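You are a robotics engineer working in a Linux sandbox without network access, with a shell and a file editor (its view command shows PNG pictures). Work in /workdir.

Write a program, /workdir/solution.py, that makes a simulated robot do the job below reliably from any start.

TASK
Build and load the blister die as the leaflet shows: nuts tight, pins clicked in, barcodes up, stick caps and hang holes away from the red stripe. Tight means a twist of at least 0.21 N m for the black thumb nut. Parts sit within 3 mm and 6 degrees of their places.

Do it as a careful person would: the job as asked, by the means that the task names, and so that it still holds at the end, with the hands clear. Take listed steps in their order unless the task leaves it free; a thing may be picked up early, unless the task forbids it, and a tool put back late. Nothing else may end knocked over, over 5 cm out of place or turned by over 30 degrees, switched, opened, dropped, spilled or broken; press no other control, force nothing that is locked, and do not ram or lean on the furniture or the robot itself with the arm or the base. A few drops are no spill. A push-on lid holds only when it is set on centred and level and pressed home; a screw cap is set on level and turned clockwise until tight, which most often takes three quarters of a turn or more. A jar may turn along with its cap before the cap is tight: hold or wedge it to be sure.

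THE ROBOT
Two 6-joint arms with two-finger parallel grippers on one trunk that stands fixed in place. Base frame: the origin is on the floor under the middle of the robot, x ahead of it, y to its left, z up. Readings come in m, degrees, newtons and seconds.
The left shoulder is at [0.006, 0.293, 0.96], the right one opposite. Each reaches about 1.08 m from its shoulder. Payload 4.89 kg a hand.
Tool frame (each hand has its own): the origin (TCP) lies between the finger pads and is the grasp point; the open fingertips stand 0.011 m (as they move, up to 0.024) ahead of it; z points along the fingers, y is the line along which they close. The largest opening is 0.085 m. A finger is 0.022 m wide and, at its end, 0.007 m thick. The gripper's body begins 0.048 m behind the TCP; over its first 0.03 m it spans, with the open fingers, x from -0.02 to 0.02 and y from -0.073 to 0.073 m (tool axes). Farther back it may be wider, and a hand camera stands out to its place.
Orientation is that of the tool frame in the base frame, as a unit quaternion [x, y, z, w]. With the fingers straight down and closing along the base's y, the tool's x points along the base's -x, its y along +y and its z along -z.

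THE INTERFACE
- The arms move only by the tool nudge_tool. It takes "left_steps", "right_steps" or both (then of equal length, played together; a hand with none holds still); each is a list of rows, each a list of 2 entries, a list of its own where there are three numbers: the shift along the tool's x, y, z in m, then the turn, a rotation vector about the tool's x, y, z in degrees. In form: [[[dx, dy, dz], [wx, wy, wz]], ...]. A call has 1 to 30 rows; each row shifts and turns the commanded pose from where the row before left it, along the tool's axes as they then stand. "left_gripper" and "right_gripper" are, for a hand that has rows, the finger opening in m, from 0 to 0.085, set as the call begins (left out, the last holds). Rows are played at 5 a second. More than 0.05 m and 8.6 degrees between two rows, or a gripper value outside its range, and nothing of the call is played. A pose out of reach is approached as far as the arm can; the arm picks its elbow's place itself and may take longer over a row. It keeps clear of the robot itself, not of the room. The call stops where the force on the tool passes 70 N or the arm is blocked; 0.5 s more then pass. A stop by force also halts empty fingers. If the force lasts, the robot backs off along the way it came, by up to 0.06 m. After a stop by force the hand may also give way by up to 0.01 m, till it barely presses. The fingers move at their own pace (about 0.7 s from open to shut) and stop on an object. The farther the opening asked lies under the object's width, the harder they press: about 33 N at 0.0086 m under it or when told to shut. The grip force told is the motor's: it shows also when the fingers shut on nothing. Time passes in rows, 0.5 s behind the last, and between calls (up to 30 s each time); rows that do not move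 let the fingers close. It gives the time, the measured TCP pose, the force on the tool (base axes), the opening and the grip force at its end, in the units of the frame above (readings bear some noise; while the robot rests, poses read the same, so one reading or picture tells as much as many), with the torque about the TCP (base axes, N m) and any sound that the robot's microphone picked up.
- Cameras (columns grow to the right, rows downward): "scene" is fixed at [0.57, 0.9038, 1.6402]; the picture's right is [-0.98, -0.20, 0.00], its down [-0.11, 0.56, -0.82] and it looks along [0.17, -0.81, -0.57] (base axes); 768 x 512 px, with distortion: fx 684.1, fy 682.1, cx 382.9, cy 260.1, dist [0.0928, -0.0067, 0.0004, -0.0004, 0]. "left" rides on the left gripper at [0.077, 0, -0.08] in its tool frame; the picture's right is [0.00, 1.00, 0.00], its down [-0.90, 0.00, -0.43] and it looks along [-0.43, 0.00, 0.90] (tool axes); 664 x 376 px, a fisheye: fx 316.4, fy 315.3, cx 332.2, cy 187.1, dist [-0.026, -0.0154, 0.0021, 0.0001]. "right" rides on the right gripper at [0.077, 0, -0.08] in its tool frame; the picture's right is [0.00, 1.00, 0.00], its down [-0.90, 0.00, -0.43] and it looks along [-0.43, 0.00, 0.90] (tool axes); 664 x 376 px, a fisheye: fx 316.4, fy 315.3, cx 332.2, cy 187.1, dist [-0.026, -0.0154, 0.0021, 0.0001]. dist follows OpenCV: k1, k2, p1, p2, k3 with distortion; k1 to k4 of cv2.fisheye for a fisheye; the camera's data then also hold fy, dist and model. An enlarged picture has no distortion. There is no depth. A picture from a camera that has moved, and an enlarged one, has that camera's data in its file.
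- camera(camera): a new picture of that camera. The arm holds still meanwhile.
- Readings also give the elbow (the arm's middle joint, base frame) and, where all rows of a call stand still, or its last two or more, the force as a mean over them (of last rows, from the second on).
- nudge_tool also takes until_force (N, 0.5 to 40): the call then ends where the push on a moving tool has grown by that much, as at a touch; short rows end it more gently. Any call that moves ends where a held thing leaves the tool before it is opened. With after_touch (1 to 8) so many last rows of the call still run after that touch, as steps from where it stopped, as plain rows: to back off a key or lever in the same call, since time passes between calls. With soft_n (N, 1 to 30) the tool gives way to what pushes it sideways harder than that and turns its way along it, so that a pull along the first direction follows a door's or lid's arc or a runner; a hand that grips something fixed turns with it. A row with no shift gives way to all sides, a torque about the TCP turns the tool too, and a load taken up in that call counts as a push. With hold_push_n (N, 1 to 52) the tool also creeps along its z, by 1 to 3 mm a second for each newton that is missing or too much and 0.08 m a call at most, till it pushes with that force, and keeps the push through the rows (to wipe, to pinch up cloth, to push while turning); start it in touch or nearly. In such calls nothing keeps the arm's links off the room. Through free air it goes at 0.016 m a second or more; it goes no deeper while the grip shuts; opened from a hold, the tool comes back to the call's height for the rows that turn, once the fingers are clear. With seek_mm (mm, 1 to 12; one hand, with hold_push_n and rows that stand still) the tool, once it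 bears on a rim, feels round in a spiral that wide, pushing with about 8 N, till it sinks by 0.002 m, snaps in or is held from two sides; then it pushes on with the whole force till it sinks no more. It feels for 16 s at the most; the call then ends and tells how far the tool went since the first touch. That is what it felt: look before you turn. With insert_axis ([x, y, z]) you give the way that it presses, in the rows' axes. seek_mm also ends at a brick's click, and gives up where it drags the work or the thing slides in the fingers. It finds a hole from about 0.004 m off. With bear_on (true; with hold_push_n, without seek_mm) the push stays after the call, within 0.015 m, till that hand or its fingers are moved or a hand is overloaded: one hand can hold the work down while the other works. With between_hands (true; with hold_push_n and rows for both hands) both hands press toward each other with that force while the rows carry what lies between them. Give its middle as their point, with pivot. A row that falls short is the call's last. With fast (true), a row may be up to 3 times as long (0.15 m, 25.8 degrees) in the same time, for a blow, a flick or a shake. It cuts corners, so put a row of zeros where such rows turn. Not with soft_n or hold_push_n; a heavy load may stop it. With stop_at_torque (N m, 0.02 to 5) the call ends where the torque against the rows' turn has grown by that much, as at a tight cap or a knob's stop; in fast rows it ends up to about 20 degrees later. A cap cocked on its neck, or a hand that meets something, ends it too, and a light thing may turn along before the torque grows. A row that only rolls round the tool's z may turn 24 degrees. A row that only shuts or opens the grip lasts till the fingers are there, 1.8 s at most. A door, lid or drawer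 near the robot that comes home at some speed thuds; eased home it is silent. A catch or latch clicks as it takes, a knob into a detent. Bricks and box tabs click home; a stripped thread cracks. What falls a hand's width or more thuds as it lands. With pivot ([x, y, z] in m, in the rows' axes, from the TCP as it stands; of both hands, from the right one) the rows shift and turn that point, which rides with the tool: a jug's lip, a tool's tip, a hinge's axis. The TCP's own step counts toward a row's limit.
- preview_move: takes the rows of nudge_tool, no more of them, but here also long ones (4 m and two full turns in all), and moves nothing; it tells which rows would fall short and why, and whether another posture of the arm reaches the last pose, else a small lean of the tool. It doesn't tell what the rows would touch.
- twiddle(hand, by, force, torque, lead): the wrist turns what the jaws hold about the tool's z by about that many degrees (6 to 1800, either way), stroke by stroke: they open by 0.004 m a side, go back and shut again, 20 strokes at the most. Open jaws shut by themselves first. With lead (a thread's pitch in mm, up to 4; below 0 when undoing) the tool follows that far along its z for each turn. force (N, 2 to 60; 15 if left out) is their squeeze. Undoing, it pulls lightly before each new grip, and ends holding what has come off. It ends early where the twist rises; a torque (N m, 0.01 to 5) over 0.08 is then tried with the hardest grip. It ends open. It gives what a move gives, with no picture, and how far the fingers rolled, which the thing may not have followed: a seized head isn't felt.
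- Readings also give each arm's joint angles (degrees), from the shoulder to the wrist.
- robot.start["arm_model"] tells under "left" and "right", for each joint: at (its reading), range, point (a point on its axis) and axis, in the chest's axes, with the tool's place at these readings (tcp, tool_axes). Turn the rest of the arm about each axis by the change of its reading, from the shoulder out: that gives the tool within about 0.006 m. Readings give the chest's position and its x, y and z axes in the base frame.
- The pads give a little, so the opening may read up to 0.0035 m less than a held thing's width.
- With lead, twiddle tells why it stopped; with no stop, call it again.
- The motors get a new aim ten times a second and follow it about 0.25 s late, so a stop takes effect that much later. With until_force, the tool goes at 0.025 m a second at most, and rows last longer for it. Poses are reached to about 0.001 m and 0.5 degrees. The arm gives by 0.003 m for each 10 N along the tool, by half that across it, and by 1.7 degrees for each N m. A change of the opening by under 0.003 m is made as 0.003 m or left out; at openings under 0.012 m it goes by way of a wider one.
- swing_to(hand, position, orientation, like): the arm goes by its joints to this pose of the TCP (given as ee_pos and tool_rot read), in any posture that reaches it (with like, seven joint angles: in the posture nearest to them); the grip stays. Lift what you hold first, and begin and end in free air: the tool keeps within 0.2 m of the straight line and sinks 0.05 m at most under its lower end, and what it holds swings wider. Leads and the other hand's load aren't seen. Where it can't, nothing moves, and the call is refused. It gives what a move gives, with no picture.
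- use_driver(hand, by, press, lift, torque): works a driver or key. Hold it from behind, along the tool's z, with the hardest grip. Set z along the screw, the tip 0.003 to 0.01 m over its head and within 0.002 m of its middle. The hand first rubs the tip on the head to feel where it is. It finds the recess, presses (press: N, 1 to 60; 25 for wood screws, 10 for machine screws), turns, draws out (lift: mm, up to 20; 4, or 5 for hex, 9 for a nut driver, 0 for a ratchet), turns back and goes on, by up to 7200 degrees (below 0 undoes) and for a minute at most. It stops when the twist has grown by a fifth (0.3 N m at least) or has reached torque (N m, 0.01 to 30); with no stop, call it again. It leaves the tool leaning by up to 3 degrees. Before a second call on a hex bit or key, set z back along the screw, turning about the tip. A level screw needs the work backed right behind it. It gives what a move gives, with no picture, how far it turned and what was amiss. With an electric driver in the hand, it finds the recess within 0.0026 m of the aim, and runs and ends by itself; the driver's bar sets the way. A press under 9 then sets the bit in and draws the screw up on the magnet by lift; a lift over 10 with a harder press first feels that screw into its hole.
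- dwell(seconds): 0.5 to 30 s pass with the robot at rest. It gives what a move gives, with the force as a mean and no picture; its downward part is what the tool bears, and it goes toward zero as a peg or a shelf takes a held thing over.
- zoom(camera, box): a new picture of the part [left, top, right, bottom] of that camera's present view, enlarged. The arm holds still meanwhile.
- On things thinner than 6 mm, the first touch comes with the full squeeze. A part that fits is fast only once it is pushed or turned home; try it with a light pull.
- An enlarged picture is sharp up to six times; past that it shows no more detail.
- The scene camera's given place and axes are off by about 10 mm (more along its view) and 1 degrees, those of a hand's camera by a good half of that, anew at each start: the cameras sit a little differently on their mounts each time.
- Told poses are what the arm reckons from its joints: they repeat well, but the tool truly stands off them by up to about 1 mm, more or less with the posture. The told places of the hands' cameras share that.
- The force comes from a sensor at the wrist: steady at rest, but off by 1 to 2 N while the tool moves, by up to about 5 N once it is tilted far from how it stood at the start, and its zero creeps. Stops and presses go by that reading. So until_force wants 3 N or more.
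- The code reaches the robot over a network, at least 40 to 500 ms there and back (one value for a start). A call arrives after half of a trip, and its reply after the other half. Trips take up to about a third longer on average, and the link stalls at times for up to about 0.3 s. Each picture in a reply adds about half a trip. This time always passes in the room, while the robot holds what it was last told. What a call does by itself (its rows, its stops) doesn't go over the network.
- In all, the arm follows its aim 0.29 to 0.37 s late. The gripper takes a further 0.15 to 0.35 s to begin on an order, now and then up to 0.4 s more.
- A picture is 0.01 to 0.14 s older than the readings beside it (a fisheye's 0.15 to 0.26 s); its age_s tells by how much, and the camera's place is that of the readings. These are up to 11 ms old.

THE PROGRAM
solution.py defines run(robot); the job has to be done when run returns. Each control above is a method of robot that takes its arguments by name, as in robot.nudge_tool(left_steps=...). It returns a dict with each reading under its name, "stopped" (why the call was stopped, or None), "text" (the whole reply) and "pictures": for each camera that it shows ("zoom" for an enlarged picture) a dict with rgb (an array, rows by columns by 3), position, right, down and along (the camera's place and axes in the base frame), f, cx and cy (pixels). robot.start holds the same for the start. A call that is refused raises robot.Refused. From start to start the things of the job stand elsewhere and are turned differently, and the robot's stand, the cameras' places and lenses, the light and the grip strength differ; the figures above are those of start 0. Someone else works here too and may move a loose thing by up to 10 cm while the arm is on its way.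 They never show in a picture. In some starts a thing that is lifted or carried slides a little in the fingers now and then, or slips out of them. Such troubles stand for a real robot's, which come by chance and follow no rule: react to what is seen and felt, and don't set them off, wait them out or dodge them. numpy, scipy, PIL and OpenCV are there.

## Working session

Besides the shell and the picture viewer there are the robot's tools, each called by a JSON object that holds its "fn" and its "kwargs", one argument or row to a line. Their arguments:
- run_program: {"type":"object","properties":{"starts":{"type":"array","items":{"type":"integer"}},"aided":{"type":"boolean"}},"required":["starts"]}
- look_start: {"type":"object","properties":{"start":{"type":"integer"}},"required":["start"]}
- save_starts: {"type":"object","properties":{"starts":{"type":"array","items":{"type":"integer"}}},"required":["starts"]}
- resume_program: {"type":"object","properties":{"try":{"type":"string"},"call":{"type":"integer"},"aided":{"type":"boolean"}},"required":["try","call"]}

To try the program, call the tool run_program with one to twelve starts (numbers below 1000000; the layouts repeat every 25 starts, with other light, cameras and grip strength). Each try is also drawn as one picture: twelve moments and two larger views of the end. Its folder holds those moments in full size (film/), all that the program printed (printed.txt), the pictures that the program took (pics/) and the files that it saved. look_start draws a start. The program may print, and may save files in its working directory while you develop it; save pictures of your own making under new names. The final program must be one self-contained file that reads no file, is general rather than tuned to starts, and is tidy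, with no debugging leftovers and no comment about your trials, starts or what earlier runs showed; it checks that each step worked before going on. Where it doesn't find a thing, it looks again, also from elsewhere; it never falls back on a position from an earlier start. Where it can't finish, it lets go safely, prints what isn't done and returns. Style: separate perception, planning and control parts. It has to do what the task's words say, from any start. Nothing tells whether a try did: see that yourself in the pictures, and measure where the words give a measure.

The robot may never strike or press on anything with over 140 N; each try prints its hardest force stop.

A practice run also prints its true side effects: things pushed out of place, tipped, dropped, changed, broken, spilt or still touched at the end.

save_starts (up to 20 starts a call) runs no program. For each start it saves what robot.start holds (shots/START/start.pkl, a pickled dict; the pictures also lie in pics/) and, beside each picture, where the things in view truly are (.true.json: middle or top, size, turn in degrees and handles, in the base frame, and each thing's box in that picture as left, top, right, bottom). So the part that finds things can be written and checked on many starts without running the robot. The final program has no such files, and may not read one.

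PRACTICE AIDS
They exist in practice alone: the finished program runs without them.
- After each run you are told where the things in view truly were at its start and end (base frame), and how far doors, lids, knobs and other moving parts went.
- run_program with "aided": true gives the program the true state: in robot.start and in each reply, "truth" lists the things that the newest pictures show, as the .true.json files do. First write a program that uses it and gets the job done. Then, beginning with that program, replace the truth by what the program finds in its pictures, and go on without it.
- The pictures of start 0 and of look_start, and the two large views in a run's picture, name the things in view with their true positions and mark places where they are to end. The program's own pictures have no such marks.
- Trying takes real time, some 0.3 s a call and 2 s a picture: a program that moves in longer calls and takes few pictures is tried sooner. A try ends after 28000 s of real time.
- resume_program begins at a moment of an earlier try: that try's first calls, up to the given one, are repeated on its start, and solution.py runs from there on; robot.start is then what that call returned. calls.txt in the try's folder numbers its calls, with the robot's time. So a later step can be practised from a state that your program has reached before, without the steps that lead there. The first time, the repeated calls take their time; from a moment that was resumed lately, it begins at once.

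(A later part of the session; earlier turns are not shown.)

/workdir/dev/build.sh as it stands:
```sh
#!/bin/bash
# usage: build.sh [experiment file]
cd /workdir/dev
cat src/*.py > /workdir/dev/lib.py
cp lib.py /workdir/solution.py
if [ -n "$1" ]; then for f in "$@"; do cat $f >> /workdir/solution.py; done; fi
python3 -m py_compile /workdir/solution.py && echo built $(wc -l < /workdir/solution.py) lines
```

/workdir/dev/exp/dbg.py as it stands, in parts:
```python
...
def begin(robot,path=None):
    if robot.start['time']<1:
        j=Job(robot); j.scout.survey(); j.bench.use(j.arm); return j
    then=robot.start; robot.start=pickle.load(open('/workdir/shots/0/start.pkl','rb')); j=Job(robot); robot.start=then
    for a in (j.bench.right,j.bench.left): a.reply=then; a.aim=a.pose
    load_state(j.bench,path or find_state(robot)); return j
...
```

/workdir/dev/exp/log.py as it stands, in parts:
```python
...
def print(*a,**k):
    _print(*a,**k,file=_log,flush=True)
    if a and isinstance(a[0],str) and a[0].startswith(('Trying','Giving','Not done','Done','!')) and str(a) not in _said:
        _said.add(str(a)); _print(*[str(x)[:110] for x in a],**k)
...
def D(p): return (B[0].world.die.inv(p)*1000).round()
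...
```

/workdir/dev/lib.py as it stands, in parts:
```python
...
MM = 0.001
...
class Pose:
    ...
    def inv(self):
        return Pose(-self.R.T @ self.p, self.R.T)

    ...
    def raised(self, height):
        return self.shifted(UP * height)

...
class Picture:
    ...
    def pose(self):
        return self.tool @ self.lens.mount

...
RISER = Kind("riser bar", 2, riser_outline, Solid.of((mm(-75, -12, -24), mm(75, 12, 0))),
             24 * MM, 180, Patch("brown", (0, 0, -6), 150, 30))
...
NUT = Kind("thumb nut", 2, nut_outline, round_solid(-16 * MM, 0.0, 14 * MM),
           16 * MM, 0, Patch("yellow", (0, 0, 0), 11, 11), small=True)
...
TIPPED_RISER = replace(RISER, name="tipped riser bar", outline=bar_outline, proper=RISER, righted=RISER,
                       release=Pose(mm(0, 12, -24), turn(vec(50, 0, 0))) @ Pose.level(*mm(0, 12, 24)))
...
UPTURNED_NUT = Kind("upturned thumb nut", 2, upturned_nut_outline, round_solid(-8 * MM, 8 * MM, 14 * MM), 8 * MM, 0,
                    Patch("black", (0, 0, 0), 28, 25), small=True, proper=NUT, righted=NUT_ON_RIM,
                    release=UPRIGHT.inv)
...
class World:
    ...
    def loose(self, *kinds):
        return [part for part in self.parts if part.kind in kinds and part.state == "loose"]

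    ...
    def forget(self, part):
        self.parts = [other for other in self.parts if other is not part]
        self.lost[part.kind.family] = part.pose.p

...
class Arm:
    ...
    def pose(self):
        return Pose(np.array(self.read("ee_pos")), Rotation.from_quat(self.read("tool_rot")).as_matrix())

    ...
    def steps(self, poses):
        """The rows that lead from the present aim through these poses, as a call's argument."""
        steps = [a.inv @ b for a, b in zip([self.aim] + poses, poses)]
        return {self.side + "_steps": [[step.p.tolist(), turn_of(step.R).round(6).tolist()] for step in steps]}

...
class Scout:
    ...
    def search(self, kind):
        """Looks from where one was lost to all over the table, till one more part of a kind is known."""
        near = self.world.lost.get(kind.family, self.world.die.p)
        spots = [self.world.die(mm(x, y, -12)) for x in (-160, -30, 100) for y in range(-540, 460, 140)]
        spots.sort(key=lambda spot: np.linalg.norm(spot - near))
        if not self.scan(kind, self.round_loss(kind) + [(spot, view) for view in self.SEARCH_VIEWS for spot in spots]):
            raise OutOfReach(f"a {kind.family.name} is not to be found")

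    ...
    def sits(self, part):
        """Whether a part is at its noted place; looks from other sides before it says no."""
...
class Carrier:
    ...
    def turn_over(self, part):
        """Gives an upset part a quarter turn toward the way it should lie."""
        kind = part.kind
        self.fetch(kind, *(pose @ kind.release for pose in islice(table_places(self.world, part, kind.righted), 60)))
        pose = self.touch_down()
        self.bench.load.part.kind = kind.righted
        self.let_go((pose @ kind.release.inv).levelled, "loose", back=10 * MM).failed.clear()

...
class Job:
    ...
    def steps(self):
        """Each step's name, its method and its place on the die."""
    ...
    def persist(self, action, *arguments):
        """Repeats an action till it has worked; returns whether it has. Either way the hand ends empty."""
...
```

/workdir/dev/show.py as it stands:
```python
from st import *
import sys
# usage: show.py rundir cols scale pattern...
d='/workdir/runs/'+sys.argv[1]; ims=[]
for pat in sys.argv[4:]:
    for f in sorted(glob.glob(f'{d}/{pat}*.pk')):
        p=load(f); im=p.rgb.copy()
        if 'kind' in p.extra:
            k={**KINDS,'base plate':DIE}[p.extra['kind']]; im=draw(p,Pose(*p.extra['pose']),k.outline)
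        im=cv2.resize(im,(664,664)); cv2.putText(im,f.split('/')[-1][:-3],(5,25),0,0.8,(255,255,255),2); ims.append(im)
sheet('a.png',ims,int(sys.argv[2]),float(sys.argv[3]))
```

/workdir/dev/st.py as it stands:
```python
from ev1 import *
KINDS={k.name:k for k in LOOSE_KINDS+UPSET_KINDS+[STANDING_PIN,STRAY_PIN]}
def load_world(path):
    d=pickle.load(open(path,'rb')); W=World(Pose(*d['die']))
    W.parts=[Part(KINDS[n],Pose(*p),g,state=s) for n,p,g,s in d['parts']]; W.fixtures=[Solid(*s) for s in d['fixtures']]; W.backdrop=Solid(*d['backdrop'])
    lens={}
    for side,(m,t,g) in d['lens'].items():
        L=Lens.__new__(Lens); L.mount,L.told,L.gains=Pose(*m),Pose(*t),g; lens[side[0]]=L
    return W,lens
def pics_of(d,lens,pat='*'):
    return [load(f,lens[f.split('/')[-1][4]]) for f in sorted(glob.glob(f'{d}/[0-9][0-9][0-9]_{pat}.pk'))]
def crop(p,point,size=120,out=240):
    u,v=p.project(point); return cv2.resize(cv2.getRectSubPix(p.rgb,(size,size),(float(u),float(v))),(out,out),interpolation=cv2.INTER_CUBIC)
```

```bash
cd /workdir/runs; for d in 020_start50 022_start60 025_start73; do echo == $d; awk '/take card/{p=1} p' $d/log.txt | cut -c1-150 | head -40; done; grep -n "card" 022_start60/log.txt | head; grep -n card 022_start72/log.txt | head -5
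```

```text
== 020_start50
take card right t=3298.5 pic=673 at [  64. -284.    7.] yaw 28 lean 0 w 58.0 cost 0.0+0.2
  feel t=3300.4 d=[-0.2 -0.4  0.2] r=[-0.3 -0.1 -0.1] w=64.0 g=0.1 F=[ 0.9 -1.   1.9]
  inhand 674 w=58.0 g=10.2 x=0.0 z=-0.0 p=0.0 (0.43) x=0.0 z=1.7 p=-0.3 (0.48)
  inhand 675 w=58.0 g=10.4 x=0.0 z=0.0 p=0.0 (0.43) x=0.0 z=1.1 p=0.5 (0.63)
  feel t=3313.5 d=[ 0.3 -0.1 -0.2] r=[-0.  -0.3 -0. ] w=58.0 g=10.7 F=[ 1.9 -1.3  1.5]
  seen 676 card [-0.   0.6  0. ] -0.1 (1.00 1.00) [ 0.1  0.6 -0.3] -0.1 (1.00 1.00)
= load_card True 3317.5
take card right t=3325.6 pic=678 at [ 127. -136.    7.] yaw 12 lean 10 w 58.0 cost 0.5+0.1
  feel t=3327.7 d=[-0.3  0.4  0.3] r=[-0.  -0.1  0.2] w=64.4 g=0.1 F=[ 1.3 -1.1  2. ]
    [3331.0] w=54.9 g=0.0 ['stopped in row 4 (right hand): the held thing left the tool; the commanded pose is now the measured one']
  inhand 679 w=54.9 g=0.0 x=-1.5 z=0.0 p=0.0 (0.06) x=6.9 z=-11.2 p=-6.8 (0.11)
Trying again: a card has slipped out of the fingers
search card pic 679
take card right t=3375.3 pic=691 at [ 129. -132.    7.] yaw 14 lean 10 w 58.0 cost 0.5+0.2
  feel t=3377.2 d=[-0.3 -0.6  0.1] r=[ 0.1 -0.  -0. ] w=64.4 g=0.0 F=[ 1.2 -1.2  2.2]
    [3380.8] w=54.9 g=0.0 ['stopped in row 4 (right hand): the held thing left the tool; the commanded pose is now the measured one']
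  inhand 692 w=54.9 g=0.0 x=-1.9 z=0.0 p=0.0 (0.06) x=-2.2 z=-1.0 p=2.0 (0.08)
Trying again: a card has slipped out of the fingers
search card pic 692
Giving up: no card can be reached
= load_card False 3419.2
Not done: card 2 of 2
== 022_start60
take card right t=503.8 pic=56 at [  38. -218.    7.] yaw 16 lean 0 w 58.0 cost 0.0+0.2 
  feel t=506.2 d=[-0.3  0.2  0.1] r=[-0.1 -0.  -0.1] w=63.5 g=0.0 F=[-0.6 -0.5  0.1]
  shut w=58.0 g=7.4
lay down at [  22. -331.    7.]
  feel t=516.8 d=[ 0.7 -0.1  4.3] r=[-0.1  0.1  0.1] w=58.0 g=7.3 F=[-0.4 -0.2  1.6]
  seen 58 guide pin [-0.3  0.6  0. ] -2.4 (0.96 0.68)
  seen 59 guide pin [0.1 0.1 0. ] 0.3 (0.88 0.62)
take guide pin right t=535.5 pic=59 at [ -17. -203.   -6.] yaw -4 lean 0 w 25.6 cost 4.2+1.1 
  feel t=537.9 d=[ 0.4 -0.3  1.3] r=[ 0.   0.3 -0. ] w=31.1 g=0.1 F=[-0.5  0.   2.5]
  shut w=11.5 g=43.4
lay down at [-150. -250.   -6.]
  feel t=555.8 d=[-0.3 -0.7  0.4] r=[-0.4 -0.  -0.1] w=11.5 g=44.1 F=[-0.3 -0.2  1.7]
  seen 60 guide pin [5.2 1.5 0. ] -16.2 (0.27 1.00)
  forget guide pin loose [-150. -250.   -6.] pic 60
  examine [-156. -252.   -8.] pic 62
  pin_at [-155. -253.   -6.] [-0.5   0.86 -0.02] guide pin
  scan guide pin True pic 66 593.5
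  take: plan anew 593.5 66
  seen 67 guide pin [0.  0.1 0. ] 0.3 (0.99 1.00)
  seen 68 guide pin [ 0.2 -0.1  0. ] 0.2 (0.86 1.00)
take guide pin right t=604.9 pic=68 at [-151. -261.   -6.] yaw 121 lean 20 w 11.8 cost 0.2+0.2 
  feel t=607.5 d=[ 0.5 -0.9  1.3] r=[-0.3  0.2  0.2] w=17.6 g=0.0 F=[-0.2  0.4  0.5]
  shut w=11.5 g=43.8
  feel t=624.0 d=[-0.3 -0.3  0.2] r=[ 0.2  0.  -0.1] w=11.5 g=43.8 F=[2.5 4.7 1.1]
  seen 69 standing guide pin [0.7 0.  0. ] 0.0 (0.94 0.81)
= rack_pins True 628.5 pic 69
  seen 70 riser bar [ 0.4 -0.3  0. ] -0.0 (0.95 1.00)
  seen 71 riser bar [-0.1 -0.2  0. ] 0.0 (0.94 0.94)
take riser bar right t=639.5 pic=71 at [-174.  290.   12.] yaw 75 lean 0 w 24.0 cost 0.0+0.3 
  feel t=642.0 d=[ 0.1 -0.3  0.6] r=[ 0.  -0.3  0.3] w=30.4 g=0.1 F=[ 0.1 -0.4  0.4]
  shut w=23.9 g=43.6
  feel t=660.2 d=[-0.5 -0.2  1.9] r=[-0.2 -0.1 -0. ] w=23.9 g=43.6 F=[-0.5  0.   1.1]
  seen 73 riser bar [-0.5 -0.6  0. ] 0.3 (0.98 0.92)
= set_riser True 665.1 pic 73
  seen 74 riser bar [-0.9 -0.9  0. ] 0.1 (0.94 1.00)
  seen 75 riser bar [-0.1  0.1  0. ] 0.0 (0.92 0.94)
take riser bar right t=676.8 pic=75 at [-78. 358.  12.] yaw 97 lean 0 w 24.0 cost 0.0+0.4 
  feel t=679.2 d=[ 0.  -0.1 -0.1] r=[-0.1  0.1  0.3] w=30.1 g=0.1 F=[ 0.2 -0.1  0.4]
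  shut w=23.9 g=43.9
  feel t=696.4 d=[-0.5  0.3  2. ] r=[-0.1 -0.   0.1] w=23.9 g=44.0 F=[-1.   0.1  1.6]
== 025_start73
take card right t=1546.7 pic=152 at [  77. -326.    7.] yaw 3 lean 0 w 58.0 cost 0.0+0.1 
  feel t=1548.9 d=[0.3 0.  0.1] r=[0.  0.  0.1] w=64.0 g=0.0 F=[ 0.5  0.2 -0.6]
  shut w=58.1 g=9.7
  feel t=1563.4 d=[-0.   0.3 -0.1] r=[ 0.1 -0.1  0.1] w=58.1 g=9.0 F=[ 0.4  0.  -0.4]
  seen 154 card [-0.3  0.9  0. ] -0.3 (1.00 0.99)
= load_card True 1567.5 pic 154
  seen 155 card [-0.2  0.1  0. ] 0.0 (1.00 1.00)
  seen 156 card [0.2 0.  0. ] 0.0 (1.00 1.00)
take card right t=1572.8 pic=156 at [ 101. -201.    7.] yaw -26 lean 0 w 58.0 cost 0.0+0.2 
  feel t=1574.7 d=[0.1 0.3 0.6] r=[0.  0.  0.2] w=64.4 g=0.0 F=[ 0.1  0.2 -0.7]
  shut w=58.1 g=9.2
  feel t=1589.0 d=[-0.5  0.3  6. ] r=[-0.1 -0.3 -0.5] w=58.1 g=9.3 F=[ 0.5 -0.1 -1. ]
Trying again: a card doesn't go into its nest
recover right [-1. 36. 62.] load True
lay down at [ 101. -201.    7.]
  feel t=1603.5 d=[ 0.1 -0.3  1.2] r=[ 0.1 -0.6 -0.5] w=58.1 g=9.4 F=[-0.3  0.3  1.8]
  seen 160 card [0.3 0.9 0. ] -0.7 (1.00 1.00)
  seen 161 card [ 0.1 -0.1  0. ] -0.0 (1.00 1.00)
take card right t=1620.3 pic=161 at [ 101. -200.    7.] yaw -27 lean 10 w 58.0 cost 0.5+0.1 
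  feel t=1622.5 d=[0.3 0.2 0.2] r=[-0.4 -0.2  0.2] w=64.4 g=0.0 F=[ 0.1  0.1 -0.3]
  shut w=58.1 g=10.1
  feel t=1636.6 d=[-0.1  0.1  0.5] r=[-0.2 -0.2 -0.1] w=58.1 g=10.3 F=[ 0.3 -0.3 -0.3]
  seen 163 card [0.4 1.2 0. ] -0.4 (1.00 0.99)
= load_card True 1640.7 pic 163
= park True 1644.4 pic 163
Done: the die is built and loaded.
77:  seen 55 card [ 0.1 -0.5  0. ] 0.0 (1.00 1.00)
78:  seen 56 card [0.2 0.6 0. ] 0.0 (1.00 1.00)
79:take card right t=503.8 pic=56 at [  38. -218.    7.] yaw 16 lean 0 w 58.0 cost 0.0+0.2 
270:  seen 129 card [ 0.8 -0.5  0. ] 0.3 (0.87 1.00)
271:  seen 130 card [ 0.4 -0.   0. ] 0.0 (0.85 1.00)
272:take card right t=1489.8 pic=130 at [  23. -331.    7.] yaw -1 lean 0 w 58.0 cost 0.0+1.3 
276:  seen 132 card [0.4 1.2 0. ] 1.6 (0.36 0.98)
277:  seen 133 card [0.5 0.9 0. ] 1.2 (0.41 0.99)
278:  seen 134 card [1.  2.4 0. ] 1.7 (0.40 0.97)
279:  seen 135 card [ 1.  -2.8  0. ] -2.1 (0.43 0.97)
1:  forget card loose [ 156. -155.  -11.] pic 25
291:Not done: guide pin 6 of 6, blister 1 of 2, blister 2 of 2, glue stick 1 of 2, glue stick 2 of 2, card 1 of 2, card 2 of 2
```

```bash
cd /workdir/runs/020_start50; ls | grep -v "\.pk\|\.st"; ls *.pk | tail -30 | tr '\n' ' '; cd /workdir/dev; python show.py 020_start50 4 0.42 678 679 680 691 692 693 694 695
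```

```text
calls.txt
film
film.png
log.txt
pics
printed.txt
solution.py
673_r_p.pk 674_r_hand_lift.pk 675_r_hand_over.pk 676_r_seen.pk 677_r_p.pk 678_r_p.pk 679_r_hand_lift.pk 680_r_p.pk 681_r_p.pk 682_r_p.pk 683_r_p.pk 684_r_p.pk 685_r_p.pk 686_r_p.pk 687_r_p.pk 688_r_p.pk 689_r_p.pk 690_r_p.pk 691_r_p.pk 692_r_hand_lift.pk 693_r_p.pk 694_r_p.pk 695_r_p.pk 696_r_p.pk 697_r_p.pk 698_r_p.pk 699_r_p.pk 700_r_p.pk 701_r_p.pk 702_r_p.pk 
```

View /workdir/out/a.png

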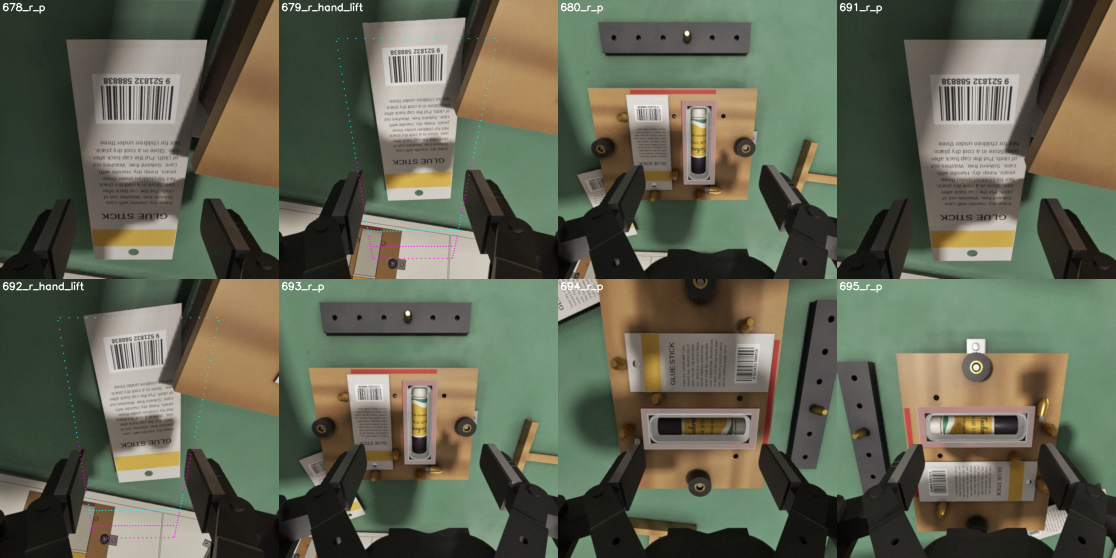

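```bash
cd /workdir/dev; cat > exp/r1.py <<'E'

def run(robot):
    job=begin(robot); W=job.world; c=job.carrier
    def upset_riser():
        p=min(W.loose(RISER),key=lambda p:W.die.inv(p.pose.p)[1]); p.kind=TIPPED_RISER; c.turn_over(p); W.forget(p)
    def upset_nut():
        p=W.loose(NUT)[0]; p.kind=UPTURNED_NUT; p.pose=p.pose.raised(-8*MM); c.turn_over(p); job.scout.sits(p); c.turn_over(p); W.forget(p)
    def right_nut():
        job.scout.search(NUT); print('! found',[(p.kind.name,D(p.pose.p)) for p in W.parts if p.kind.family is NUT])
    print('!',job.persist(upset_riser))
    print('!',job.persist(upset_nut))
    print('!',job.persist(right_nut))
    job.persist(job.scout.search,RISER); print('! found',[(p.kind.name,D(p.pose.p)) for p in W.parts if p.kind.family is RISER])
    for name,m,place in job.steps()[:5]:
        ok=job.persist(m,place); print('!',name,ok)
        if not ok: break
    job.persist(job.bench.park)
E
./build.sh exp/dbg.py exp/log.py exp/r1.py
```

```text
built 2444 lines
```

{"fn": "run_program", "kwargs": {
  "starts": [1,7]
}}

```text
start 1: the program ran to its end; ended at 1561 s after 1228 calls; force stops 0; side effects: none; picture: runs/030_start1/film.png
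truly, at the start (base frame, m): nest board middle [0.91, 0.158, 0.765], turned -101.0 degrees; riser bar middle [0.664, 0.093, 0.752], turned -179.0 degrees; trial blister middle [0.732, -0.403, 0.755], turned -93.0 degrees; trial glue stick middle [0.739, -0.578, 0.752], turned -116.0 degrees; trial card middle [0.959, -0.365, 0.758], turned -87.0 degrees; riser bar middle [0.743, 0.168, 0.752], turned -13.0 degrees; trial blister middle [0.739, -0.496, 0.755], turned -92.0 degrees; trial glue stick middle [0.748, -0.681, 0.752], turned -30.0 degrees; trial card middle [0.913, -0.454, 0.758], turned -85.0 degrees; guide pin middle [0.724, 0.019, 0.746], turned 95.0 degrees; guide pin middle [0.767, -0.069, 0.746], turned -159.0 degrees; guide pin middle [0.807, -0.006, 0.746], turned -42.0 degrees; guide pin middle [0.755, -0.313, 0.746], turned 100.0 degrees; guide pin middle [0.7, -0.032, 0.746], turned -67.0 degrees; guide pin middle [0.866, -0.592, 0.746], turned 169.0 degrees; black thumb nut middle [0.757, -0.226, 0.748], turned -94.0 degrees
truly, at the end (base frame, m): nest board middle [0.91, 0.158, 0.765], turned -101.0 degrees; riser bar middle [0.702, -0.009, 0.756], turned 82.0 degrees; trial blister middle [0.732, -0.403, 0.755], turned -93.0 degrees; trial glue stick middle [0.739, -0.578, 0.752], turned -116.0 degrees; trial card middle [0.959, -0.365, 0.758], turned -87.0 degrees; riser bar middle [0.855, -0.305, 0.764], turned -90.0 degrees; trial blister middle [0.739, -0.496, 0.755], turned -92.0 degrees; trial glue stick middle [0.748, -0.681, 0.752], turned -30.0 degrees; trial card middle [0.913, -0.454, 0.758], turned -85.0 degrees; guide pin middle [0.723, 0.019, 0.746], turned -175.0 degrees; guide pin middle [0.767, -0.069, 0.746],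 turned -159.0 degrees; guide pin middle [0.807, -0.006, 0.746], turned -42.0 degrees; guide pin middle [0.755, -0.313, 0.746], turned 100.0 degrees; guide pin middle [0.7, -0.032, 0.746], turned 121.0 degrees; guide pin middle [0.866, -0.592, 0.746], turned 169.0 degrees; black thumb nut middle [0.806, -0.352, 0.748], turned 76.0 degrees
! True
Giving up: a thumb nut is not to be found
! False
Giving up: a riser bar is not to be found
! found [('riser bar', array([-112.,  368.,   12.])), ('tipped riser bar', array([-176.,  375.,   12.]))]
Trying again: the right arm was stopped in row 2 (right hand): the held thing left the tool; the commanded pose is now the m
Trying again: a tipped riser bar has gone missing
! riser bar 1 of 2 True
Trying again: a riser bar has gone missing
! riser bar 2 of 2 False
Trying again: the right arm fell short of its aim

start 7: the program ran to its end; ended at 1247 s after 769 calls; force stops 0; side effects: none; picture: runs/030_start7/film.png
truly, at the start (base frame, m): nest board middle [0.871, 0.089, 0.765], turned -93.0 degrees; riser bar middle [0.648, 0.097, 0.752], turned 9.0 degrees; trial blister middle [0.683, -0.448, 0.755], turned 83.0 degrees; trial glue stick middle [0.738, -0.59, 0.752], turned -6.0 degrees; trial card middle [0.851, -0.474, 0.758], turned -73.0 degrees; riser bar middle [0.72, 0.094, 0.752], turned -4.0 degrees; trial blister middle [0.936, -0.69, 0.755], turned -85.0 degrees; trial glue stick middle [0.766, -0.786, 0.752], turned -81.0 degrees; trial card middle [0.855, -0.578, 0.758], turned -98.0 degrees; guide pin middle [0.742, -0.045, 0.746], turned 85.0 degrees; guide pin middle [0.602, -0.215, 0.746], turned 83.0 degrees; guide pin middle [0.925, -0.287, 0.746], turned 171.0 degrees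; guide pin middle [0.911, -0.128, 0.746], turned 60.0 degrees; guide pin middle [0.655, -0.543, 0.746], turned -77.0 degrees; guide pin middle [0.71, -0.359, 0.746], turned 59.0 degrees; black thumb nut middle [0.661, -0.062, 0.748], turned 29.0 degrees
truly, at the end (base frame, m): nest board middle [0.812, -0.25, 0.781], turned -90.0 degrees; riser bar middle [0.805, -0.146, 0.764], turned -90.0 degrees; trial blister middle [0.683, -0.448, 0.755], turned 83.0 degrees; trial glue stick middle [0.738, -0.59, 0.752], turned -6.0 degrees; trial card middle [0.851, -0.474, 0.758], turned -73.0 degrees; riser bar middle [0.805, -0.354, 0.764], turned 90.0 degrees; trial blister middle [0.936, -0.69, 0.755], turned -85.0 degrees; trial glue stick middle [0.766, -0.786, 0.752], turned -81.0 degrees; trial card middle [0.855, -0.578, 0.758], turned -98.0 degrees; guide pin middle [0.774, -0.11, 0.746], turned 173.0 degrees; guide pin middle [0.602, -0.215, 0.746], turned 83.0 degrees; guide pin middle [0.925, -0.287, 0.746], turned 171.0 degrees; guide pin middle [0.911, -0.128, 0.746], turned 60.0 degrees; guide pin middle [0.655, -0.543, 0.746], turned -77.0 degrees; guide pin middle [0.71, -0.359, 0.746], turned 59.0 degrees; black thumb nut middle [0.805, -0.146, 0.794], turned 25.0 degrees
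! True
Trying again: a upturned thumb nut has gone missing
! found [('thumb nut', array([-145.,  188.,    4.])), ('upturned thumb nut', array([-175.,  150.,   -4.]))]
Giving up: a riser bar is not to be found
! found [('riser bar', array([-158.,  346.,   12.])), ('tipped riser bar', array([-98., 224.,  12.]))]
! riser bar 1 of 2 True
! riser bar 2 of 2 True
! nest board 1 of 1 True
! thumb nut 1 of 2 True
! thumb nut 2 of 2 True
```

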